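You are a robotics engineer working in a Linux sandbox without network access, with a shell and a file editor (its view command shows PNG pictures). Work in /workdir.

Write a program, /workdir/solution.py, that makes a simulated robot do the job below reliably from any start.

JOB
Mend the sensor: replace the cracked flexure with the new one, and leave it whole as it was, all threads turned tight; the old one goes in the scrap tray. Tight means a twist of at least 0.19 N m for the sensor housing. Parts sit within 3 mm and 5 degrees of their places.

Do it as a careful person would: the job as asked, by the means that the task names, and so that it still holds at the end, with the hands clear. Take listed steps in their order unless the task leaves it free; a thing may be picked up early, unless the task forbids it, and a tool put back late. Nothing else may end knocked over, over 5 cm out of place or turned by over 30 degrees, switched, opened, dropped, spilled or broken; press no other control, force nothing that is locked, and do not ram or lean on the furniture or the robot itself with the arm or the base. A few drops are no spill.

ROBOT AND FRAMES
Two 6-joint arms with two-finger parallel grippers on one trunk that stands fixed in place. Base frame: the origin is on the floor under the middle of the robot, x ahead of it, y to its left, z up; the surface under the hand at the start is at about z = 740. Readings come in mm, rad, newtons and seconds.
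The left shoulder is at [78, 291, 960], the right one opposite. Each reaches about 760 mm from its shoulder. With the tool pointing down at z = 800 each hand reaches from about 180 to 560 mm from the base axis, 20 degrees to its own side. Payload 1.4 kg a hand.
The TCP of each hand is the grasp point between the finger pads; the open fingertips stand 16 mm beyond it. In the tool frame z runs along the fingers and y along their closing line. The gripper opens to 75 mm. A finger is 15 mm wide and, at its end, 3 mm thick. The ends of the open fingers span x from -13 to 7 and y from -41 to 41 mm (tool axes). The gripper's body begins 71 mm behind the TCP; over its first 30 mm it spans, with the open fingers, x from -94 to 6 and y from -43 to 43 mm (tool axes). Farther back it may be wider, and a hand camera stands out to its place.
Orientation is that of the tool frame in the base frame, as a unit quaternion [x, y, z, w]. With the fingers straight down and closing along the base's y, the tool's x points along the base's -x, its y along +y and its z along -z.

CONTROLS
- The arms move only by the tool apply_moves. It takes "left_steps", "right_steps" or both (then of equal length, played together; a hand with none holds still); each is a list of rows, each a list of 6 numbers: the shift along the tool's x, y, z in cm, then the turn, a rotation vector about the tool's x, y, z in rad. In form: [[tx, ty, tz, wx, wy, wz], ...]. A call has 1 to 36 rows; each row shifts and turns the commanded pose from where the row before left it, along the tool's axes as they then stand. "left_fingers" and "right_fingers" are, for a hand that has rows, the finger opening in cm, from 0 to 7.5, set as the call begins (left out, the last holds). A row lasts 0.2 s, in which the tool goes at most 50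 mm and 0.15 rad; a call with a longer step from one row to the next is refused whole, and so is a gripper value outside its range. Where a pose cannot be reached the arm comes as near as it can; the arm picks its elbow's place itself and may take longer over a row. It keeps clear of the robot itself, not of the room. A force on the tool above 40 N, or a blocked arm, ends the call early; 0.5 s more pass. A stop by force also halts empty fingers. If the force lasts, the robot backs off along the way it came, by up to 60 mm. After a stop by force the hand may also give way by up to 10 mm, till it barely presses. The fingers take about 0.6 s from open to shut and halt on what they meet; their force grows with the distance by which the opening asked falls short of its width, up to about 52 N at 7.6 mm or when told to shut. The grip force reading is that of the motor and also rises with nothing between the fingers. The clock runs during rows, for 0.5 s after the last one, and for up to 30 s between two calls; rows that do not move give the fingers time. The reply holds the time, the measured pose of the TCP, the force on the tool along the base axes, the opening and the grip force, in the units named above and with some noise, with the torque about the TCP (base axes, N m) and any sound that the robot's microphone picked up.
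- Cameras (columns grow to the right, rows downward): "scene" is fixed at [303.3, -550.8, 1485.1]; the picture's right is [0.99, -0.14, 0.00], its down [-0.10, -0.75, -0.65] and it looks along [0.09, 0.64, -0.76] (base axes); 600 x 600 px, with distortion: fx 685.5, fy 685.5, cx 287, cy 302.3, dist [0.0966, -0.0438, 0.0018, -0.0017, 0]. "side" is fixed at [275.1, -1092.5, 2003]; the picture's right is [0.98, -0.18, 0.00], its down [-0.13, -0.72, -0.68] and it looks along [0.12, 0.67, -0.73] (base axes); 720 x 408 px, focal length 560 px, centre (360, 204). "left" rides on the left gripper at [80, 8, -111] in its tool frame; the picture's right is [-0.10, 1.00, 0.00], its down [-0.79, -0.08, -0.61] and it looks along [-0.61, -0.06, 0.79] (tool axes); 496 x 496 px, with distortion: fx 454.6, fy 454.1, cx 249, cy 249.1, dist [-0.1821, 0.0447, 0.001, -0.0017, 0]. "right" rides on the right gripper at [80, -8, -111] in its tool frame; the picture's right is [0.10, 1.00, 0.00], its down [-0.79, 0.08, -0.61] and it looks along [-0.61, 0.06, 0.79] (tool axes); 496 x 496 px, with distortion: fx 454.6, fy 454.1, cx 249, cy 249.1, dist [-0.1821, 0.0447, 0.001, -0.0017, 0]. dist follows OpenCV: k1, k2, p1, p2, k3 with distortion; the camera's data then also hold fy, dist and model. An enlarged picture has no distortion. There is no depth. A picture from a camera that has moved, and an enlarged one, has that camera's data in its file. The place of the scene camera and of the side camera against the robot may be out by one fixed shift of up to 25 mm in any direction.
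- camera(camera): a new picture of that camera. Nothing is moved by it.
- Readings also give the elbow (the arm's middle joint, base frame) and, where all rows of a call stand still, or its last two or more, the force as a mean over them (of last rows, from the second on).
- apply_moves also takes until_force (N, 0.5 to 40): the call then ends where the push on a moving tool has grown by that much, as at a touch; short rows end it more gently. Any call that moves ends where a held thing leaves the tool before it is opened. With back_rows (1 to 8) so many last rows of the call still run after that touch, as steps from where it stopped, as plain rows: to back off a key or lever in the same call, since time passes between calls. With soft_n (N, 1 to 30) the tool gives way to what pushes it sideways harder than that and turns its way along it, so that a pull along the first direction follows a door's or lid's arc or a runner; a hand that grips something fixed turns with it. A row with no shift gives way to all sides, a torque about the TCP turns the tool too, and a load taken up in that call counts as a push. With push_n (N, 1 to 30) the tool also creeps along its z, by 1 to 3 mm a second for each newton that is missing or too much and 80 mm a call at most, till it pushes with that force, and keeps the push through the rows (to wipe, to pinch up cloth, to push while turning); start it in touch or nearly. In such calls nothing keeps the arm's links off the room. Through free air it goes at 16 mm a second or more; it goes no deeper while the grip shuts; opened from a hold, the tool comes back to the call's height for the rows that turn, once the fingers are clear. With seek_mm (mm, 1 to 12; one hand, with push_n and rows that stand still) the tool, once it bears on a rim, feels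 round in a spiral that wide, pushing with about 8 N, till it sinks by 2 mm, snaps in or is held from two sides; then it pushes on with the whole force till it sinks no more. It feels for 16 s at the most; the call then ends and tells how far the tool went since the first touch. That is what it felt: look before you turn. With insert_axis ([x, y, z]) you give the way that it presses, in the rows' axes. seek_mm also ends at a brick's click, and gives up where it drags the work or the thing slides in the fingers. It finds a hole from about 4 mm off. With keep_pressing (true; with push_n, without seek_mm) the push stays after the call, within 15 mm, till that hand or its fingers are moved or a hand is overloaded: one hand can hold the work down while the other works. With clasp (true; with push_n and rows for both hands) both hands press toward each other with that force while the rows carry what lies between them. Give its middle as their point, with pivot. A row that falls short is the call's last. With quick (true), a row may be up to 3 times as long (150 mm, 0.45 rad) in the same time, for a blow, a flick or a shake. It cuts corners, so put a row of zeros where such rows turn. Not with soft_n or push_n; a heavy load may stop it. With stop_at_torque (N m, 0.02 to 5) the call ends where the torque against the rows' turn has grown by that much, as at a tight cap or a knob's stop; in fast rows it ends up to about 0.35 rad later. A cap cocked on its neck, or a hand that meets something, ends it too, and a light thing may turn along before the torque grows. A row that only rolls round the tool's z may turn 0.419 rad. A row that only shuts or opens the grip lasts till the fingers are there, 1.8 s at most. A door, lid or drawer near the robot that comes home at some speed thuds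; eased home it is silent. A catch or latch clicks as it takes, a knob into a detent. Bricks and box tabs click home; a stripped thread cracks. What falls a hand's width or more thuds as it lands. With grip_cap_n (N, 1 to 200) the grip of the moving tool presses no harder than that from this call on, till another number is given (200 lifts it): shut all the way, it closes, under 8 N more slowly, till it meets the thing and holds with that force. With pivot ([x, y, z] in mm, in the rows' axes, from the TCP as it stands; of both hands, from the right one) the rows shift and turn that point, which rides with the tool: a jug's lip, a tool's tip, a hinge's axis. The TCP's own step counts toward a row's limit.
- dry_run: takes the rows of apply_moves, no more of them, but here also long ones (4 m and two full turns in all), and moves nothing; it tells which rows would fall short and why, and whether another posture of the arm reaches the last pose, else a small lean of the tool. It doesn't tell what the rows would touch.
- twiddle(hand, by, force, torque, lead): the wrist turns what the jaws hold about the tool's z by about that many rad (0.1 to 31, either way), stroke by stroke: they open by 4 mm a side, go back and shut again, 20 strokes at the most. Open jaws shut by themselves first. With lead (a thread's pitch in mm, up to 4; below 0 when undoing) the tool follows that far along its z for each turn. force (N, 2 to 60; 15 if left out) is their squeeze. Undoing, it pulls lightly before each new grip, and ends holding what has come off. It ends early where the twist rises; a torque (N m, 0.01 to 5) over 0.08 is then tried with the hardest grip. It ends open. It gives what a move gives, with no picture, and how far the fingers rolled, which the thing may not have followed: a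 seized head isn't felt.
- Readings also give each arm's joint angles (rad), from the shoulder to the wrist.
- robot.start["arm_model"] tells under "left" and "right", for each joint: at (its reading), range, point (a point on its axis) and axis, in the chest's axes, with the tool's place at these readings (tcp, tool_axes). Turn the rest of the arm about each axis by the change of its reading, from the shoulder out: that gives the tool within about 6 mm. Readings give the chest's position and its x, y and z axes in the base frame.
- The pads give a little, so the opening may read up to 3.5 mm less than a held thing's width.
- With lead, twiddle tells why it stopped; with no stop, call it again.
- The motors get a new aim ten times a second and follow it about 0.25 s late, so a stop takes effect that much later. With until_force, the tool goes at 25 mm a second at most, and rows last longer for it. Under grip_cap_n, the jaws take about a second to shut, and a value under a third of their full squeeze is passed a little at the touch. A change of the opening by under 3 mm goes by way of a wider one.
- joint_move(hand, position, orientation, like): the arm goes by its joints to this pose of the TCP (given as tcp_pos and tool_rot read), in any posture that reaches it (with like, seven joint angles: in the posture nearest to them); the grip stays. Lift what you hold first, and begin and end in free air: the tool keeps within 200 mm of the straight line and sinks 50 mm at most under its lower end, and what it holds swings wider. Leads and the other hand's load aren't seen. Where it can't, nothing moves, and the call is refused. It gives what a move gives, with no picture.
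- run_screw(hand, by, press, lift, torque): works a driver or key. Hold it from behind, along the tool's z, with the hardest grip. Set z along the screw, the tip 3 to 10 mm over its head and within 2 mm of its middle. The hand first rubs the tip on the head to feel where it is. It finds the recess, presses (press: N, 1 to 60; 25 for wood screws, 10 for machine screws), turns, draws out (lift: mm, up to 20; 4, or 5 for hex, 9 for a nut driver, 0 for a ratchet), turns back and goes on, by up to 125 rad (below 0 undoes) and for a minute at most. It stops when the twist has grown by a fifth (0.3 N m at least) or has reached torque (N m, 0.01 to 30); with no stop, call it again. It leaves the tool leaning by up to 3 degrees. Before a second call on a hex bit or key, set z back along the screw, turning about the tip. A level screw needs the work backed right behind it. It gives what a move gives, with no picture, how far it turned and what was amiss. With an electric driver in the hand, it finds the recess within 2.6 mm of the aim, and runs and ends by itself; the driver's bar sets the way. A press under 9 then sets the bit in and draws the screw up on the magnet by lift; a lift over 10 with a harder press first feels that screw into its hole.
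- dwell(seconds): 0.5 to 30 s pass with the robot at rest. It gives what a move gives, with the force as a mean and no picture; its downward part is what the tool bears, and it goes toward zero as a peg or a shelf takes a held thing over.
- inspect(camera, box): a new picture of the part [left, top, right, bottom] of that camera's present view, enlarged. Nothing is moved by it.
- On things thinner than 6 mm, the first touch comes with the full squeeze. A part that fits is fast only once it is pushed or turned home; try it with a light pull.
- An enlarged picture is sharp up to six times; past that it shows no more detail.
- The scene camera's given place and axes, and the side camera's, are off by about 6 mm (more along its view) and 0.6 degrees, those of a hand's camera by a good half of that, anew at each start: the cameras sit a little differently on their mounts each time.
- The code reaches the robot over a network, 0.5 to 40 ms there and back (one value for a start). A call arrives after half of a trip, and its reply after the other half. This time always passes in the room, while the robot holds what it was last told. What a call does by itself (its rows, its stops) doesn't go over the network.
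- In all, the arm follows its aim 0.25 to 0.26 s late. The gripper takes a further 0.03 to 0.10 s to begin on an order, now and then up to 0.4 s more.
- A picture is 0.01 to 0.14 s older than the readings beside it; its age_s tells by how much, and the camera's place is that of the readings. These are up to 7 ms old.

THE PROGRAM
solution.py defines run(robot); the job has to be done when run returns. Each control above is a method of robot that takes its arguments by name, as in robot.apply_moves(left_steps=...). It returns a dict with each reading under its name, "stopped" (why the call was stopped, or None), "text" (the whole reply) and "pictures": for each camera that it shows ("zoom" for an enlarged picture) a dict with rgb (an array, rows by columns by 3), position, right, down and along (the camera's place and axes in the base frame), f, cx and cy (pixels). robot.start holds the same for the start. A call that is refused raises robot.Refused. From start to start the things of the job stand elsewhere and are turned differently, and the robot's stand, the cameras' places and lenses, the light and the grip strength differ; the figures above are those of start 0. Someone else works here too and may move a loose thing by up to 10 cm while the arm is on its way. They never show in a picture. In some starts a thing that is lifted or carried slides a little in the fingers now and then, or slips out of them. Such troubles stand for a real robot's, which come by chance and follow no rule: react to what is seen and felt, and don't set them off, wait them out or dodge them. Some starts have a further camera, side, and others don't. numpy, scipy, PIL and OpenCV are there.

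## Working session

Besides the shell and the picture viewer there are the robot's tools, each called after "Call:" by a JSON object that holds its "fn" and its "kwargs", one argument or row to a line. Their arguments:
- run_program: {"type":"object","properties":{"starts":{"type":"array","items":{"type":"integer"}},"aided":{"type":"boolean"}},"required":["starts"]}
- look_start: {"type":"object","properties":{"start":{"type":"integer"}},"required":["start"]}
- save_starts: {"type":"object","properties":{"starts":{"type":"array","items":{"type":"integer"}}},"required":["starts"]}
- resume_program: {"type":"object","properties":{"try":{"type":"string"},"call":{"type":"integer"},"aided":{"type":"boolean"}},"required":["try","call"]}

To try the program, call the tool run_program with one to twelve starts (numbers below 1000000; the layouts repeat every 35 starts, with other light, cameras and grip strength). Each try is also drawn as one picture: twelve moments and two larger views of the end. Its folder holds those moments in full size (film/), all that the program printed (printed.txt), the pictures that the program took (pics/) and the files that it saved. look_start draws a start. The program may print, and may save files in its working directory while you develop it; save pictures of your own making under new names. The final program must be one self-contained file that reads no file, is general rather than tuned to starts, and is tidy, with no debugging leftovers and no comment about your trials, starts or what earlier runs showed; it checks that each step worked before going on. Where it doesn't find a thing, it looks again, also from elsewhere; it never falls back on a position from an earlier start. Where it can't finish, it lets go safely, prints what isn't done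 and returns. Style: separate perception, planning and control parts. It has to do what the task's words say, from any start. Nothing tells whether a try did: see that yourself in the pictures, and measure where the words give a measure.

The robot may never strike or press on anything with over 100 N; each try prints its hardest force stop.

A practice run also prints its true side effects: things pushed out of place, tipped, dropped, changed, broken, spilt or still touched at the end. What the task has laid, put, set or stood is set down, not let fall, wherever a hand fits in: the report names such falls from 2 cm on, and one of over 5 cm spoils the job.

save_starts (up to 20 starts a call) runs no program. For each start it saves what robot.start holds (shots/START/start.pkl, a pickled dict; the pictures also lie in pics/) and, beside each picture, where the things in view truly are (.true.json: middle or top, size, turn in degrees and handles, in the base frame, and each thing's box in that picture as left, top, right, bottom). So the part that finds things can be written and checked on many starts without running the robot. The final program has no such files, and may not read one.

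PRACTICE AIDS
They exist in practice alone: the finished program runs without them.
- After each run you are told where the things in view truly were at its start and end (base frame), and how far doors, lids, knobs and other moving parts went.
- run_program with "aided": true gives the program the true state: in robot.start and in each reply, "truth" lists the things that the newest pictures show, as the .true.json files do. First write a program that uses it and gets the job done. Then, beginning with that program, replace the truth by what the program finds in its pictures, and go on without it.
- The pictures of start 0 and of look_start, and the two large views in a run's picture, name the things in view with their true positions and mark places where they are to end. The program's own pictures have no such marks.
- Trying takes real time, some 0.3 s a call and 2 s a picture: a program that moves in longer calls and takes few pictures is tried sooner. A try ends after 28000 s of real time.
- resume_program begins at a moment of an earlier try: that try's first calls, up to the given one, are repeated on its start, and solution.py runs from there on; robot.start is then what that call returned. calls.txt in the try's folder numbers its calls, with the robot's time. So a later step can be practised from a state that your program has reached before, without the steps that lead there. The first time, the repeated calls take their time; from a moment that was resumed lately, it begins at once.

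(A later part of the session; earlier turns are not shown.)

```bash
cd /workdir; cat src/e_planning.py
```

```text
# ======================================================================== planning

PINCH, WRIST = np.array([-1.0, 0, 11]), np.array([-44.0, 0, -240])
FINGERTIP = [(-4, 0, 18), (5.8, 0, 18)]
FAR, NEAR = 70.0, 28.0  # how far back from a grasp the hand stops to look
YAWS, PITCHES = np.arange(36) * np.pi / 18, np.array([-0.5, -0.35, -0.2, 0.0, 0.2, 0.35, 0.55, 0.7])
SLANTS = np.array([-0.75, -0.68, -0.6, -0.5, -0.4, -0.15, 0.15, 0.5, 0.6, 0.7, 0.8, 0.9])  # pitches for fallen parts
ON_SIDE, OVERTURNED = 1.0, 2.2  # leans from which on a part counts as such
HOPELESS = 100.0
SHOULDERS = np.array([(60.0, -300, TABLE), (60.0, 300, TABLE)])  # as seen from above
TRUNK = [Box((-300, -450, 0), (164, 450, 868)), *(Cylinder(60, 0, 1060, shoulder[:2]) for shoulder in SHOULDERS)]
# The hands keep to the bench round the sensor: off the wall at its left and the leaflets that lean behind it.
BOUNDS = [Box((-500, 440, 0), (900, 900, 900)),
          *(Box((170 + z / 2, -900, 0), (900, 900, z + 30)) for z in range(0, 270, 60))]


def hand_shape(gap):
    """The hand as points in the tool's frame, each with the radius of the matter round it."""
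    z = np.array([17.5, 10, 3, -10, -22, -35, -48, -62])
    back, thick = np.interp(-z, [-16.3, 10, 62], [-4, -27, -72]), np.interp(-z, [-16.3, 10, 62], [3.3, 7.5, 33])
    finger = np.vstack([np.c_[0 * z + 6, 0 * z, z], np.c_[0 * z + 6, thick, z], np.c_[back, 0 * z, z],
                        np.c_[back / 2, thick / 2, z]])
    shape = [(*point, 0) for side in (-1, 1) for point in on_finger(finger, gap, side)]
    shape += [(x, y, -82, 15) for x in (-80, -55, -30, -5) for y in (-55, -28, 0, 28, 55)]
    shape += [(80, -10, -126, 23), (80, 10, -126, 23), (103, 0, -137, 8)]
    shape += [(30, 0, -125, 30), (-44, 0, -150, 45), (-44, 0, -220, 45)]
    return np.array(shape)


def load_shape(hand):
    if hand.load is None:
        return np.zeros((0, 4))
    points = apply(hand.held, np.vstack([hand.load.hull(), np.zeros(3)]))
    return np.c_[points, np.zeros(len(points))]


def spread_over(poses, shape):
    return shape[:, :3] @ poses[:, :3, :3].transpose(0, 2, 1) + poses[:, None, :3, 3]


def headroom(poses, shape, things, margins):
    """How far a shape at each pose could sink before it comes, by each margin, too near a thing or meets the table."""
    points = spread_over(poses, shape)
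    low = points[..., 2] - shape[:, 3]
    room = np.tile(low.min(1) - TABLE, (len(margins), 1))
    for T, solids in things:
        local = apply(inv(T), points)
        for solid in solids:
            beside, over = solid.beside(local) - shape[:, 3], low - T[2, 3] - solid.top
            room = np.minimum(room, [np.where(beside < margin, over, np.inf).min(1) for margin in margins])
    return room


def grasp_of(part, yaw, pitch):
    """The tool's pose in the frame of a part that it holds."""
    T = tool_pose((0, 0, 0), yaw, pitch)
    return pose([*-apply(T, PINCH)[:2], part.tip - apply(T, FINGERTIP)[:, 2].min()]) @ T


def grasps_of(part, T):
    """Grasps of a part at the pose T, a row for each way of gripping and a column for each of YAWS, and their prices.

    A part on its side or overturned is best taken aslant, so that the wrist can give it a quarter turn.
    """
    if lean_of(T) < ON_SIDE:
        rows, price = [grasp_of(part, 0, pitch) for pitch in PITCHES], 3 * np.abs(PITCHES - 0.25)[:, None] + 0 * YAWS
    elif lean_of(T) > OVERTURNED:
        rows = [part.overturned(np.eye(4)) @ grasp_of(part, 0, pitch) for pitch in SLANTS]
        price = 5 * np.abs(np.abs(SLANTS) - 0.7)[:, None] + 0 * YAWS
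    else:
        frame = inv(T) @ upright(apply(T, part.middle) - part.tip * UP, np.arctan2(T[1, 2], T[0, 2]))
        ways = np.array(list(itertools.product((6.0, 4.0, 2.0), (0, np.pi), SLANTS)))
        rows = [frame @ raised(grasp_of(part, yaw, pitch), -depth) for depth, yaw, pitch in ways]
        rows = [raised(grasp, max(0, 2.5 - apply(grasp, FINGERTIP)[:, 2].min())) for grasp in rows]
        price = (5 * np.abs(np.abs(ways[:, 2]) - 0.7) + 1.5 * (6 - ways[:, 0]))[:, None] + HOPELESS * (YAWS > 0)
    return np.array([[upright((0, 0, 0), yaw) @ grasp for yaw in YAWS] for grasp in rows]), price


class Site:
    """A place for a pile: its pose T there, and how deep it slides in. price makes a site less welcome."""

    def __init__(self, kind, T, depth=0.0, price=0.0):
        self.kind, self.T, self.depth, self.price = kind, T, depth, price

    @property
    def mouth(self):
        return self.T[2, 3] + self.depth

    def above(self, rise):
        """The site of a part that is so much higher up in the pile."""
        return Site(self.kind, raised(self.T, rise), max(0, self.depth - rise))

    def turns(self, pile):
        """The columns of YAWS by which a pile may be turned here. A stack goes back on the pins as it was."""
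        if self.kind == "base" and pile.foot.pinned:
            return [0] if len(pile.parts) > 1 else [0, len(YAWS) // 2]
        return list(range(len(YAWS)))


class Bench:
    """What is known of the table and the things on it."""

    STEP, HALF = 5.0, 420.0

    def __init__(self, base):
        self.base, self.tower, self.piles = base, list(AS_FOUND), [Pile([NEW], None)]
        self.tray = self.spares = None
        self.unscrewed, self.tight = 0.0, True  # the housing: its turn from the tight seat, and whether that was felt
        ticks = np.arange(-self.HALF, self.HALF + 1, self.STEP)
        self.cells = np.stack(np.meshgrid(ticks, ticks, [0], indexing="ij"), -1)[:, :, 0] + base[:3, 3]
        self.bare = np.zeros(self.cells.shape[:2], bool)

    def pile_of(self, part):
        return next((pile for pile in self.piles if part in pile.parts), None)

    def seat(self, part):
        """Where a part goes on the base; the housing only gets to the start of its thread."""
        height = part.seat + THREAD_LENGTH * (part is HOUSING)
        mouth = HOUSING.seat + HOUSING.height if part is STYLUS else PIN_TOP
        return Site("base", raised(self.base, height), mouth - height)

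    def site(self, kind):
        if kind == "tray":
            return Site(kind, raised(self.tray, TRAY_FLOOR), TRAY_WALL - TRAY_FLOOR)
        return Site(kind, self.spares @ pose([*SOCKET.xy, SOCKET.low]), SOCKET.high - SOCKET.low)

    def tray_sites(self):
        """The tray's middle and, for an arm that hardly reaches it, nearer places where a ring comes down aslant."""
        middle = self.site("tray")
        sites = [middle]
        for way, tilt in itertools.product(unit(self.tray[:3, 3] - SHOULDERS), (0.2, 0.35)):
            place = middle.T[:3, 3] - 45 * tilt * way + OLD.body.radius * np.sin(tilt) * UP
            T = upright(place, np.arctan2(way[1], way[0])) @ pose(R=rot([0, -tilt, 0]))
            sites.append(Site("tray", T, middle.depth, price=2 + 5 * tilt))
        return sites

    def fixtures(self):
        """Poses and solids of the base, the tray and the spares board, as far as they are found."""
        found = [(self.base, [*PLATE, COLLAR, BOSS, *PINS, *stacked(self.tower, 0)[0]]),
                 (self.tray, TRAY), (self.spares, [SPARES, SOCKET])]
        return [(at_height(T, TABLE), solids) for T, solids in found if T is not None]

    def floor(self, point):
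        """The height of the table, or of the fixture on it, under a point."""
        tops = [solids[0].top for T, solids in self.fixtures() if solids[0].beside(apply(inv(T), point)) < 0]
        return TABLE + max(tops, default=0)

    def grounded(self, pile, T):
        """The pose T of a pile, raised onto what it rests on if it was measured lower."""
        hull = apply(T, pile.hull())
        lowest = hull[hull[:, 2].argmin()]
        return raised(T, max(0, min(self.floor(lowest), self.floor(T[:3, 3])) - lowest[2] - 1))

    def occupied(self, pile, T):
        """Whether the base, or another ring, is known to be where this ring would be at T."""
        middle = apply(T, pile.foot.middle)
        top = TABLE + max([BOSS.top, *(part.seat + part.height for part in self.tower if part.pinned)])
        rings = [apply(other.T @ other.place_of(part), part.middle) for other in self.piles if other.T is not None
                 for part in other.parts if part.pinned and part not in pile.parts]
        in_base = BOSS.beside(middle - self.base[:3, 3]) < 0 and middle[2] < top - 1
        return pile.foot.pinned and (in_base or any(norm(ring - middle) < 6 for ring in rings))

    def astray(self):
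        """The piles that lie on the base, and the rings that don't lie flat on the table, the highest first."""
        def propped(pile):
            underside = pile.T[2, 3] + pile.foot.body.radius * np.sin(lean_of(pile.T))
            high = pile.fallen and underside > self.floor(pile.T[:3, 3]) + 7
            return pile.foot.pinned and (high or lean_of(pile.T) > ON_SIDE)

        piles = sorted((pile for pile in self.piles if pile.T is not None), key=lambda pile: -pile.T[2, 3])
        return [pile for pile in piles if apart(pile.T, self.base) < 60 or propped(pile)]

    def things(self, but=None):
        """Poses and solids of all that is known, or feared, to stand on the table."""
        things = self.fixtures()
        for pile in (pile for pile in self.piles if pile is not but):
            for T in [site.T for site in pile.hints] if pile.T is None else [self.grounded(pile, pile.T)]:
                hull, middle = apply(T, pile.hull()), apply(T, pile.height / 2 * UP) * [1, 1, 0]
                radius = np.linalg.norm((hull - middle)[:, :2], axis=1).max()
                things.append((pose(middle), [Cylinder(radius, 0, hull[:, 2].max())]))
        return things

    def away_from(self, point):
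        return np.linalg.norm((self.cells - point)[..., :2], axis=2)

    def on_table(self, point):
        """Whether bare table or known things surround a point, as they don't a picture on the leaflet."""
        around = np.abs(self.away_from(point) - 50) < 10
        return around.any() and (self.bare | (self.beside_things() < 14))[around].mean() > 0.3

    def beside_things(self):
        return np.min([solid.beside(apply(inv(T), self.cells)) for T, solids in self.things() for solid in solids], 0)

    def room_in(self, cells):
        return cv2.distanceTransform(cells.astype(np.uint8), cv2.DIST_L2, 5) * self.STEP

    def strangeness(self, points):
        """How much of each row of points hangs low over cells that show neither bare table nor a known thing."""
        room = self.room_in(self.bare | (self.beside_things() < 14))
        ij = np.clip(np.round((points - self.cells[0, 0])[..., :2] / self.STEP), 0, len(room) - 1).astype(int)
        return ((room[ij[..., 0], ij[..., 1]] < 8) * np.exp((TABLE - points[..., 2]) / 25)).sum(1)

    def free_spots(self):
        """Roomy spots on the table near the base, the best first."""
        room = np.minimum(self.room_in(self.bare), self.beside_things() - 8)
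        price = self.away_from(self.base[:3, 3]) / 100 + np.maximum(62 - room, 0) / 8 + HOPELESS * (room < 34)
        price += np.maximum(265 - self.cells[..., 0], 0) / 25  # near the robot
        price += np.maximum(apply(inv(self.base), self.cells)[..., 0], 0) / 100  # near the leaflet
        price += np.maximum(np.min([self.away_from(shoulder) for shoulder in SHOULDERS], 0) - 480, 0) / 40
        if self.tray is not None:  # a hand that reaches far comes in low, and needs a free lane
            way = min(self.tray[:3, 3] - SHOULDERS, key=norm)
            price += 4 * (norm(way) > 540) * (self.away_from(self.tray[:3, 3] - 140 * unit(way)) < 85)
        return [Site("table", pose(self.cells[i, j]), price=-value)
                for _, i, j, value in peaks(-price[None], 14, 9) if -value < HOPELESS]


class Planner:
    """Chooses hands, grasps, viewpoints and ways."""

    def __init__(self, hands, bench=None):
        self.hands, self.bench, self.failed = hands, bench, []

    def home(self, hand):
        return hand.trunk @ tool_pose([330, hand.chain.shoulder[1], 1130], 0.0, 0.8)

    def things(self, hand, but=None):
        return [(hand.trunk, TRUNK), *(self.bench.things(but) if self.bench else [])]

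    def bounds(self):
        return [(self.bench.base, BOUNDS)] if self.bench else []

    def strain(self, hand, poses, shape, but=None, clear=1.2):
        """What speaks against each pose: joints near their limits, the other arm's side, things, past failures."""
        readings, margin = hand.as_read(poses)
        strain = np.where(margin < 0.06, HOPELESS, 12 * np.maximum(0.35 - margin, 0) ** 1.5)
        strain += np.maximum(-np.sign(hand.chain.shoulder[1]) * poses[:, 1, 3] - 110, 0) / 50
        kept = strain < HOPELESS
        if kept.any():
            tight = headroom(poses[kept], shape, self.things(hand, but), (3, 8, 15)) < clear
            against = headroom(readings[kept], shape[shape[:, 3] > 0], [(np.eye(4), TRUNK)], (4,))[0] < 10
            outside = headroom(poses[kept], shape, self.bounds(), (-30, -15, 0, 15, 30)) < clear
            strain[kept] += [HOPELESS, 2, 0.7] @ tight + HOPELESS * against + [4, 3, 2, 1, 0.5] @ outside
        failures = sum(closeness(poses, T, 90, 0.3) for side, T in self.failed if side == hand.side)
        return strain + 5 * failures + HOPELESS * (failures > 1.4)

    def cost(self, hand, pile, T, grasps, depth):
        """The cost of each grasp for working on a pile at the pose T, coming, looking and going included."""
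        shape, tools = hand_shape(pile.opening), T @ grasps
        cost = self.strain(hand, tools, shape, pile)
        for stations in (backed(tools, FAR), raised(tools, depth + 25)):
            kept = cost < HOPELESS
            if kept.any():
                cost[kept] = np.maximum(cost[kept], self.strain(hand, stations[kept], shape, pile))
        target, eyes = apply(T, pile.foot.body.high * UP), (backed(tools, 40) @ hand.mount)[:, :3, 3]
        for F, solids in self.bench.things(pile):
            aside = [solid for solid in solids if solid.beside(apply(inv(F), target)) > 22]
            cost += 5 * ~in_sight(apply(inv(F), eyes), apply(inv(F), target), [s for s in aside if s.top + F[2, 3] > target[2] + 15], 12)
        return cost + 0.5 * self.bench.strangeness(spread_over(tools, shape))

    def taking(self, hand, pile):
        """The table of grasps for a pile where it lies, and that of their costs."""
        T = self.bench.grounded(pile, pile.T)
        grasps, cost = grasps_of(pile.foot, T)
        cost[cost < HOPELESS] += self.cost(hand, pile, T, grasps[cost < HOPELESS], pile.depth)
        rows = np.argsort(cost.min(1))[:max(1, min(12, (cost.min(1) < HOPELESS).sum()))]
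        return grasps[rows], cost[rows]

    def hems_in(self, other, pile):
        """Whether the pile would be much harder to take if the other one were on the bench too."""
        without = min(self.taking(hand, pile)[1].min() for hand in self.hands)
        self.bench.piles.append(other)
        beside = min(self.taking(hand, pile)[1].min() for hand in self.hands)
        self.bench.piles.remove(other)
        note('hems in', without, beside)  #D
        return beside > without + 2.5

    def choose_grasp(self, pile, sites, busy):
        """The hand and the grasp that serve best both to take the pile and to bring it to one of the sites."""
        best = (HOPELESS, None, None)
        for hand in self.hands:
            grasps, take = self.taking(hand, pile)
            grasps = grasps.reshape(-1, 4, 4)
            for site in sites if take.min() < best[0] else ():
                bring = self.cost(hand, pile, self.bench.grounded(pile, site.T), grasps, site.depth)
                bring = np.min([np.roll(bring.reshape(take.shape), -turn, 1) for turn in site.turns(pile)], 0)
                total = (take + bring).ravel() + site.price + 2.0 * (hand is not busy)
                best = min(best, (total.min(), hand, grasps[total.argmin()]), key=lambda choice: choice[0])
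        note('grasp', pile.name, best[0], best[1] and best[1].side, best[1] and np.degrees(np.arcsin(-best[2][2, 0])))  #D
        return best[1:]

    def prone_sites(self, part, spots):
        """Ways to lay a part on its side, priced by how well it could then be taken anew and stood up."""
        pile = Pile([part], None, fallen=True)
        sites = [Site("table", spun(spot.T, yaw) @ part.prone, price=40.0) for spot in spots for yaw in YAWS[::3]]
        grasps, price = grasps_of(part, sites[0].T)
        for hand in self.hands:
            bring = np.min([self.cost(hand, pile, spot.T, grasps.reshape(-1, 4, 4), 0) for spot in spots], 0)
            bring = bring.reshape(price.shape).min(1) + price[:, 0]
            useful = bring < HOPELESS
            for site in sites if useful.any() else ():
                site.price = min(site.price, *self.cost(hand, pile, site.T, grasps[useful, 0], 0) + bring[useful])
        return sorted(sites, key=lambda site: site.price)[:30]

    def choose_site(self, hand, sites, yaw=None):
        """The site for what the hand holds, and by how much the pile is to be turned in it."""
        pile, best = hand.load, (HOPELESS, None, None)
        for site in sites:
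            turns = YAWS[site.turns(pile)]
            grasps = np.array([spun(pose(3 * UP), turn) for turn in turns]) @ inv(hand.held)
            cost = self.cost(hand, pile, self.bench.grounded(pile, site.T), grasps, site.depth) + site.price
            cost += 0.3 * np.abs(wrap(yaw_of(site.T @ grasps) - (yaw_of(hand.pose) if yaw is None else yaw)))
            best = min(best, (cost.min(), site, turns[cost.argmin()]), key=lambda choice: choice[0])
        note('site', pile.name, best[0], best[1] and (best[1].kind, best[1].T[:3, 3], best[2]))  #D
        return best[1:]

    def choose_arc(self, hands, busy):
        """The hand, the pitch and the widest range of yaws for turning the housing."""
        seat, pile, best = self.bench.seat(HOUSING), Pile([HOUSING], None), (0.0, None, 0.0, 0.0, 0.0)
        for hand, pitch in itertools.product(hands, (0.0, 0.2, 0.35)):
            yaws = hand.chain.bearing(seat.T[:3, 3]) + np.arange(-24, 25) * 0.1
            grasps = np.array([grasp_of(HOUSING, yaw, pitch) for yaw in yaws])
            cost = self.cost(hand, pile, pose(seat.T[:3, 3]), grasps, seat.depth)
            for good, run in itertools.groupby(range(len(yaws)), lambda k: cost[k] < min(cost.min() + 1.3, HOPELESS)):
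                run = list(run)
                worth = (min(len(run), 36) - 3 * cost[run].mean() - 8 * abs(pitch - 0.2) - 6 * (hand is not busy))
                if good and len(run) > 12 and worth + HOPELESS > best[0]:
                    spare = max(0, len(run) - 36) * 0.05
                    best = (worth + HOPELESS, hand, pitch, yaws[run[0]] + spare, yaws[run[-1]] - spare)
        if best[1] is None:
            raise Trouble("no hand has room to turn the housing")
        note('arc', best[0], best[1].side, *best[2:])  #D
        return best[1:]

    def viewpoint(self, hand, target, distance, swing=0.0, pitch=0.15):
        """A tool pose that has the target ahead of the fingers, turned by about swing from the arm's bearing."""
        ahead = apply(hand.mount, distance * unit(np.array([0.28, -0.34, 1] if hand.load else [0, -0.22, 1])))
        options = np.array(list(itertools.product(np.arange(-6, 7) * 0.3, (-0.5, -0.3, -0.1, 0.05, 0.2, 0.35, 0.5))))
        bearing = hand.chain.bearing(target)
        poses = np.array([tool_pose(target, bearing + yaw, lean) for yaw, lean in options]) @ pose(-ahead)
        shape = np.vstack([hand_shape(75), load_shape(hand)])
        cost = self.strain(hand, poses, shape, clear=20 if hand.load else 35)
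        cost += HOPELESS * (headroom(poses, shape, self.bounds(), (10,))[0] < 15)
        cost += np.abs(options[:, 0] - swing) + 3 * np.abs(options[:, 1] - pitch)
        cost += [20 * ~in_sight(target[None], eye, TRUNK, 10)[0] for eye in (poses @ hand.mount)[:, :3, 3]]
        return poses[cost.argmin()], cost.min()

    def routes(self, hand, goal):
        """Ways to the goal, the most direct first. A load stays as low as the things under it allow."""
        start, loaded = hand.pose, hand.load is not None
        pace, beside, over = (16, 18, 14) if loaded else (30, 28, 25)
        shape = np.vstack([hand_shape(hand.gap), load_shape(hand)])
        middle = (start[:3, 3] + goal[:3, 3]) / 2
        middle[0], middle[2] = np.clip(middle[0], 300, 400), max(middle[2], 860)
        via, routes = tool_pose(middle, hand.chain.bearing(middle), 0.25), []
        direct = [np.array(sweep(hand, start, goal, pivot, pace)) for pivot in (np.zeros(3), WRIST)]
        for poses in direct * loaded:
            poses[1:-1, 2, 3] = min(start[2, 3], goal[2, 3])
        round_about = [np.array(sweep(hand, start, via, pivot, pace) + sweep(hand, via, goal, pivot, pace))
                       for pivot in (np.zeros(3), WRIST)]
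        for rank, poses in enumerate([*direct, hand.chain.between(start, goal, pace), *round_about]):
            robot, *others = self.things(hand) + self.bounds()
            room = np.minimum(headroom(poses, shape, [robot], (2,))[0] + 8, headroom(poses, shape, others, (beside,))[0])
            z = poses[:, 2, 3] + np.maximum(over - room, 0)
            steps = np.abs(np.arange(len(z)) - np.arange(len(z))[:, None])
            poses[:, 2, 3] = (z - 1.5 * pace * np.maximum(steps - 1, 0)).max(1)
            plain = np.array([*line(start, poses[0], pace), *poses, *line(poses[-1], goal, pace)])
            way = np.array([*hand.eased(hand.within_reach(plain[:-1])), goal])
            lean = np.linalg.norm(rotvec(way[:, :3, :3] @ plain[:, :3, :3].transpose(0, 2, 1)), axis=1).max()
            margin = hand.as_read(way[1:])[1].min() if z.max() < 1200 and lean < 0.6 else -np.inf
            routes.append((min(margin, 0.05) - 0.01 * lean - 1e-3 * (rank > 1) - 1e-5 * len(way), way))
        return [way for margin, way in sorted(routes, key=lambda route: -route[0]) if margin > -0.1]


def sweep(hand, A, B, pivot, pace):
    """Poses from A to B: the tool's point pivot goes straight, and the wrist turns the way round that it can."""
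    bearings = [hand.chain.bearing(T[:3, 3]) for T in (A, B)]
    yaws = [bearing + wrap(yaw_of(T) - bearing) for T, bearing in zip((A, B), bearings)]
    A, B = (pose(apply(T, pivot), rot(-yaw * UP) @ T[:3, :3]) for T, yaw in zip((A, B), yaws))
    way, turn = offset(A, B), yaws[1] - yaws[0]
    count = int(max(1, norm(way[:3]) / pace, np.hypot(turn, norm(way[3:])) / 0.12)) + 1
    return [displaced(displaced(A, way * s), np.r_[0, 0, 0, 0, 0, yaws[0] + turn * s]) @ pose(-pivot)
            for s in np.linspace(0, 1, count + 1)]
```

```bash
cd /workdir; cat src/f_scout.py
```

```text
# ================================================================= moving and looking

class Worker:
    """Moves one hand at a time about the bench and keeps the bench up to date with what it sees."""

    def __init__(self, robot):
        self.robot, self.hands = robot, [Hand(robot, side) for side in ("left", "right")]
        self.planner, self.bench = Planner(self.hands), None
        self.busy, self.clues, self.last_seen = None, {}, []

    def travel(self, hand, goal, gap=None, then=()):
        """Bring the hand to goal, provided that it could go on through the poses then."""
        hand.start_afresh()
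        for way in self.planner.routes(hand, goal)[:3]:
            if hand.can_follow([*way, *then]):
                hand.follow(way, gap=gap)
                return
        self.planner.failed.append((hand.side, goal))
        raise NoWay(f"the {hand.side} hand has no way to where it should go")

    def rest(self, hand):
        if norm(offset(hand.pose, self.planner.home(hand))[:3]) > 60:
            self.travel(hand, self.planner.home(hand))

    def use(self, hand):
        """Make room for this hand, and let it learn its errors if it is new to the work."""
        for other in self.hands:
            if other is not hand:
                self.rest(other)
        self.busy = hand
        for swing, pitch in ((0.0, 0.3), (0.9, 0.1), (-0.9, 0.1), (0.4, 0.0), (-0.4, 0.4)):
            if self.bench and hand.sightings < 4:
                self.look_from(hand, self.bench.base[:3, 3] + 25 * UP, 270, swing, pitch)

    # ---- one picture

    def sight(self, hand, unsure=(), picture=None):
        """A picture, with the hand's pose and its hold on its load brought up to date from it."""
        view = hand.look(picture)
        keep(view, 'sight', tool=hand.pose, held=hand.held, load=hand.load and [p.name for p in hand.load.parts], base=self.bench.base, tower=[p.name for p in self.bench.tower], gap=hand.gap)  #D
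        if hand.load and not hand.blind:
            self.measure_hold(hand, view)
        if hand.load:
            view = view.without([apply(hand.pose @ hand.held, solid.hull(1.5)) for solid in hand.load.solids])
        self.register(hand, view.without(self.hulls()), unsure)
        view.place = hand.pose @ hand.mount
        if hand.sightings:
            self.bench.bare |= bare_table(view, self.bench.base, Bench.HALF, Bench.STEP)
        return view

    def hulls(self, but=None):
        """The loose piles as convex bodies; for the sake of the pile but, what else may hide it instead of it."""
        bench = self.bench
        things = [(pile.T, pile.solids) for pile in bench.piles if pile.T is not None and pile is not but]
        if but and (but.T is None or apart(but.T, bench.base) > 60):
            things.append((bench.base, stacked(bench.tower, 0)[0]))
        if but and but.T is not None and not but.depth and bench.spares is not None:
            things.append((bench.spares, [SOCKET]))
        return [apply(T, solid.hull(2)) for T, solids in things for solid in solids]

    def register(self, hand, view, unsure):
        """Correct the hand's pose by the base, if that is in view."""
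        base, tool, model = self.bench.base, hand.pose, base_model(self.bench.tower, unsure)
        if view.shows(view.project(apply(base, model(apply(inv(base), view.place[:3, 3]))[0]))).sum() < 60:
            show(view, 'nobase')  #D
            return
        doubt = 4 * turned(hand.pose_doubt(), base[:3, :3].T)
        fit = best_fit(view, model, base, doubt, apply(inv(base), tool[:3, 3]), enough=0.72)
        if hand.sightings < 3 and not fit.holds(0.7, 130):
            fit = find_base(view, self.bench.tower, yaw_of(base) + np.array([-0.12, 0, 0.12]), unsure)
            if not (fit and fit.holds(0.65, 120)):
                show(view, 'basemiss', fit)  #D
                return
            fit = Fit(view, model, fit.T, doubt, NARROW, apply(inv(fit.T), tool[:3, 3]))
        note('  base', fit.share, fit.count); show(view, 'base', fit)  #D
        if fit.holds(0.58, 50):
            hand.learn(base @ inv(fit.T) @ tool, 9 * turned(fit.cov, base[:3, :3]))

    def measure_hold(self, hand, view):
        """See how the load sits in the fingers, and whether it still consists of the same parts."""
        pile = hand.load
        fit = fit_held(view, pile, hand.pose @ hand.held, hand.pose)
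        note('  hold', pile.name, fit.share, fit.count, offset(hand.held, inv(hand.pose) @ fit.T) * DEG)  #D
        if not fit.holds(0.5 if len(pile.parts) == 1 else 0.58, 40):
            show(view, 'holdmiss', fit); keep(view, 'holdmiss', guess=hand.pose @ hand.held, parts=[p.name for p in pile.parts])  #D
            raise Trouble(f"the {pile.name} is not seen in the fingers")
        hand.held = inv(hand.pose) @ fit.T
        show(view, 'held', fit)  #D
        tip = apply(inv(hand.held), FINGERTIP)[:, 2].min()

        def is_gone(part):
            place = pile.place_of(part)
            overlap = place[2, 3] + part.height - tip
            return overlap < -1 or (overlap < 2 and not band_share(view, part, fit.T @ place) > 0.5)

        gone = list(itertools.takewhile(is_gone, pile.parts[:-1]))
        if gone:
            self.lose(Pile(gone, fit.T, hints=pile.hints), np.inf)
            self.regroup(hand, pile.parts[len(gone):])
            raise Trouble(f"the {gone[-1].name} has slid out of the fingers")
        if pile.foot is SPACER and self.bench.tower == [OLD] and hangs_under(view, OLD, pile, fit.T):
            self.regroup(hand, [self.bench.tower.pop(), *pile.parts])
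            raise Trouble(f"the {OLD.name} has come along with the {SPACER.name}")

    @staticmethod
    def regroup(hand, parts):
        """Let the load consist of these parts."""
        place = hand.load.place_of(parts[0])
        hand.held = hand.held @ place
        hand.load = Pile(parts, hand.pose @ hand.held, hints=[site.above(place[2, 3]) for site in hand.load.hints])

    def lose(self, pile, within=50.0):
        """Count each part of a pile as missing; of the hints, those within so far of its last place stay."""
        bench, hints = self.bench, [site for site in pile.hints if apart(site.T, pile.T) < within]
        bench.piles = [other for other in bench.piles if other is not pile]
        self.suspect(pile.T[:3, 3], 200)
        for part in pile.parts[::-1]:
            sites = [site.above(part.seat - pile.foot.seat) for site in hints]
            bench.piles.append(Pile([part], None, hints=sites, fallen=True))

    def suspect(self, point, radius):
        """Note that something unknown may lie round this point."""
        self.bench.bare &= self.bench.away_from(point) > radius
        self.last_seen.append(point)

    def observe(self, view, pile, reach=0.0, least=0.6):
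        """Bring the pile's pose up to date; it may have been moved by up to reach. Tells whether it was seen."""
        view, guess, screens = view.without(self.hulls(pile)), pile.T, screens_of(pile, pile.depth)

        def sound(fit):
            clear = pile.foot is STYLUS and fit.holds(0.5, 60) and colours_match(view, pile, fit.T)
            return (clear or fit.holds(least, 40)) and not self.bench.occupied(pile, fit.T)

        fit = fit_pile(view, pile, guess, spread(3, 3, 2.5, 0.02, 0.02, 0.08), screens, 3)
        if fit.share < 0.72:
            fit = best_of([fit, fit_pile(view, pile, guess, spread(5, 5, 5, 0.12, 0.12, 0.15), screens, 12)])
        if pile.foot.pinned and len(pile.parts) == 1 and not pile.depth:
            fit = rightly_turned(view, pile, fit)
        if reach and not sound(fit):
            fit = find_pile(view, pile, guess[:3, 3], reach, yaw_of(guess)) or fit
        note('  observe', pile.name, fit.share, fit.count, offset(guess, fit.T) * DEG, truth_of(self.robot, pile, fit.T))  #D
        show(view, 'observe', fit)  #D
        if not sound(fit):
            keep(view, 'obsmiss', guess=guess, parts=[p.name for p in pile.parts])  #D
            return False
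        pile.T = fit.T
        return True

    def observe_site(self, view, kind):
        """Bring the pose of the tray or the spares board up to date. Tells whether it was seen."""
        bench, refine = self.bench, fit_tray if kind == "tray" else fit_spares
        fit = refine(view.without(self.hulls()), getattr(bench, kind))
        if kind == "spares":  # a part that lies close may be behind the socket rather than before it
            fit = max(fit, refine(view, bench.spares), key=lambda fit: fit.holds(0.6, 35) * fit.merit)
        note('  site', kind, fit.share, fit.count, offset(getattr(bench, kind), fit.T) * DEG); show(view, kind, fit)  #D
        if fit.holds(0.6, 35):
            setattr(bench, kind, levelled(fit.T, [*SOCKET.xy, SOCKET.high] if kind == "spares" else [0, 0, 0]))
        return fit.holds(0.6, 35)

    # ---- searching

    def find_sensor(self):
        """Pin the work frame to the sensor's base."""
        def base_in(hand, picture=None):
            view = hand.look(picture)
            fit = find_base(view, AS_FOUND, np.arange(24) * np.pi / 24)
            note('find base', hand.side, fit and (fit.share, fit.count, fit.T[:3, 3])); show(view, 'find', fit)  #D
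            return [np.r_[fit.T[:2, 3], wrap(yaw_of(fit.T), np.pi)]] if fit and fit.holds(0.65, 120) else []

        pictures = [(hand, self.robot.start["pictures"][hand.side]) for hand in self.hands]
        found = [place for hand, picture in pictures for place in base_in(hand, picture)]
        for y, x, hand in itertools.product((40, 180, -100), (400, 500, 300), self.hands):
            if found:
                break
            self.use(hand)
            if self.reach_viewpoint(hand, np.array([x, y, TABLE]), 370):
                found, pictures = base_in(hand), []
        if not found:
            raise Trouble("the sensor was not found")
        x, y, _ = np.mean(found, 0)
        yaw = found[0][2] + np.mean([wrap(place[2] - found[0][2], np.pi) for place in found])
        self.bench = self.planner.bench = Bench(upright([x, y, TABLE], yaw))
        for hand, picture in pictures:
            self.gather(hand, self.sight(hand, picture=picture))

    def reach_viewpoint(self, hand, target, distance, swing=0.0, pitch=0.15):
        goal, cost = self.planner.viewpoint(hand, target, distance, swing, pitch)
        note('viewpoint', hand.side, target, cost, goal[:3, 3])  #D
        try:
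            if cost < HOPELESS:
                self.travel(hand, goal, None if hand.load else 75)
        except NoWay:
            return False
        return cost < HOPELESS

    def look_from(self, hand, target, distance, swing=0.0, pitch=0.15):
        """Look at a place and note clues to all that is missing."""
        if self.reach_viewpoint(hand, target, distance, swing, pitch):
            view = self.sight(hand)
            self.gather(hand, view)
            return view

    def look_at(self, target, distance, swing=0.0, pitch=0.15):
        """The same with the hand that is best placed for it; a hand that holds something stays in use."""
        hands = [hand for hand in self.hands if hand.load] or self.hands
        hand = min(hands, key=lambda h: self.planner.viewpoint(h, target, distance, swing, pitch)[1] + 3 * (h is not self.busy))
        self.use(hand)
        return self.look_from(hand, target, distance, swing, pitch)

    def missing(self):
        return [*(pile for pile in self.bench.piles if pile.T is None),
                *(kind for kind in ("tray", "spares") if getattr(self.bench, kind) is None)]

    def must_search(self):
        """Lost parts wait while a hand is full, or while something lies astray that may cover them."""
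        wait = self.bench.astray() or any(hand.load for hand in self.hands)
        return any(not (wait and isinstance(thing, Pile)) for thing in self.missing())

    def gather(self, hand, view):
        """Note where missing things seem to be."""
        if not hand.sightings:
            return
        bench, middle = self.bench, view.aim_at(TABLE)
        for thing in self.missing():
            if thing == "tray":
                T, score = match_patch(view, "red", (55, 55), TABLE + 12, middle, 260)
            elif thing == "spares":
                T, score = match_patch(view, "green", SPARES.high[:2], TABLE + SPARES.top, middle, 260)
            else:
                fits = [*self.at_hints(view, thing), find_pile(view.without(self.hulls(thing)), thing, middle, 260)]
                fit = best_of(fit for fit in fits if fit and bench.on_table(fit.T[:3, 3])
                              and not bench.occupied(thing, fit.T))
                T, score = (fit.T, fit.share - 0.15) if fit and fit.count > 30 else (None, 0)
                show(view, 'clue', fit)  #D
            note('  clue', getattr(thing, 'name', thing), score, None if T is None else T[:3, 3])  #D
            if score > 0.25:
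                self.clues.setdefault(thing, []).append((score, T))

    def at_hints(self, view, pile):
        """Fits of a lost pile in, or on the mouth of, the site that it came from or was meant for.

        A ring on the pins sits lower if the rings that belong under it are gone.
        """
        view, bench = view.without(self.hulls()), self.bench
        for site in pile.hints:
            on_pins = pile.foot.pinned and apart(site.T, bench.base) < 10
            lowest = TABLE + MENDED[len(bench.tower)].seat if on_pins else site.T[2, 3]
            for z in {*np.arange(site.T[2, 3], lowest - 3, -11), site.T[2, 3] + site.depth * pile.foot.pinned}:
                doubt = spread(4, 4, 8, 0.1, 0.1, 0.1)
                fit = fit_pile(view, pile, at_height(site.T, z), doubt, screens_of(pile, site.depth))
                if fit.T[2, 3] > lowest - 7 and colours_match(view, pile, fit.T):
                    yield fit

    def confirm(self, thing, T, swing):
        """Take a closer look at a clue."""
        bench, is_pile = self.bench, isinstance(thing, Pile)
        view = self.look_at(T[:3, 3], 210 if is_pile else 270, swing)
        if view is None:
            return
        if is_pile:
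            in_socket = thing.foot is STYLUS and lean_of(T) < 0.3
            depths = [site.mouth - T[2, 3] for site in thing.hints if apart(site.T, T) < 25]
            thing.T, thing.depth = T, max([(SOCKET.high - SOCKET.low) * in_socket, *depths])
            seen = self.observe(view, thing, 40, 0.7 if lean_of(T) > 0.2 else 0.62)
            seen = seen and colours_match(view.without(self.hulls(thing)), thing, thing.T)
            if not (seen and bench.on_table(thing.T[:3, 3])):
                thing.T = None
        elif thing == "tray":
            bench.tray = match_patch(view, "red", (55, 55), TABLE + 12, T[:3, 3], 70)[0]
            if not self.observe_site(view, "tray"):
                bench.tray = None
        else:
            board, score = match_patch(view, "green", SPARES.high[:2], TABLE + SPARES.top, T[:3, 3], 70)
            fit = best_of(fit_spares(masked, spun(board, turn), True)
                          for masked in (view, view.without(self.hulls())) for turn in (0, np.pi))
            note('  board', score, board[:3, 3], 'socket', fit.share, fit.count, fit.T[:3, 3]); show(view, 'socket', fit)  #D
            if score > 0.3 and fit.holds(0.6, 70):
                bench.spares = levelled(fit.T, [*SOCKET.xy, SOCKET.high])

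    def follow_clues(self, swing, least):
        for thing in self.missing():
            for _ in range(3):
                clues = sorted(self.clues.pop(thing, []), key=lambda clue: -clue[0])
                if thing not in self.missing() or not clues or clues[0][0] < least:
                    self.clues[thing] = clues if thing in self.missing() else []
                    break
                self.confirm(thing, clues[0][1], swing)
                self.clues[thing] = [clue for clue in self.clues.get(thing, []) + clues if apart(clue[1], clues[0][1]) > 30]

    def search(self):
        """Look round, first where things were last seen, until there is something to go on with."""
        around = [(-130, 0), (-90, -190), (-90, 190), (70, -170), (70, 170), (110, 0), (-190, -230), (-190, 230)]
        places = [*self.last_seen[::-1][:2], *(apply(self.bench.base, [x, y, 0]) for x, y in around)]
        for swing, distance in ((0.0, 340), (0.8, 280), (-0.8, 280)):
            for place in places:
                self.follow_clues(swing, 0.42)
                if not self.must_search():
                    return
                self.look_at(np.r_[max(place[0], 230), place[1], TABLE], distance, swing)
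            self.follow_clues(swing, 0.0)
        if self.must_search():
            raise Missing("not found: " + ", ".join(getattr(thing, "name", thing) for thing in self.missing()))
```

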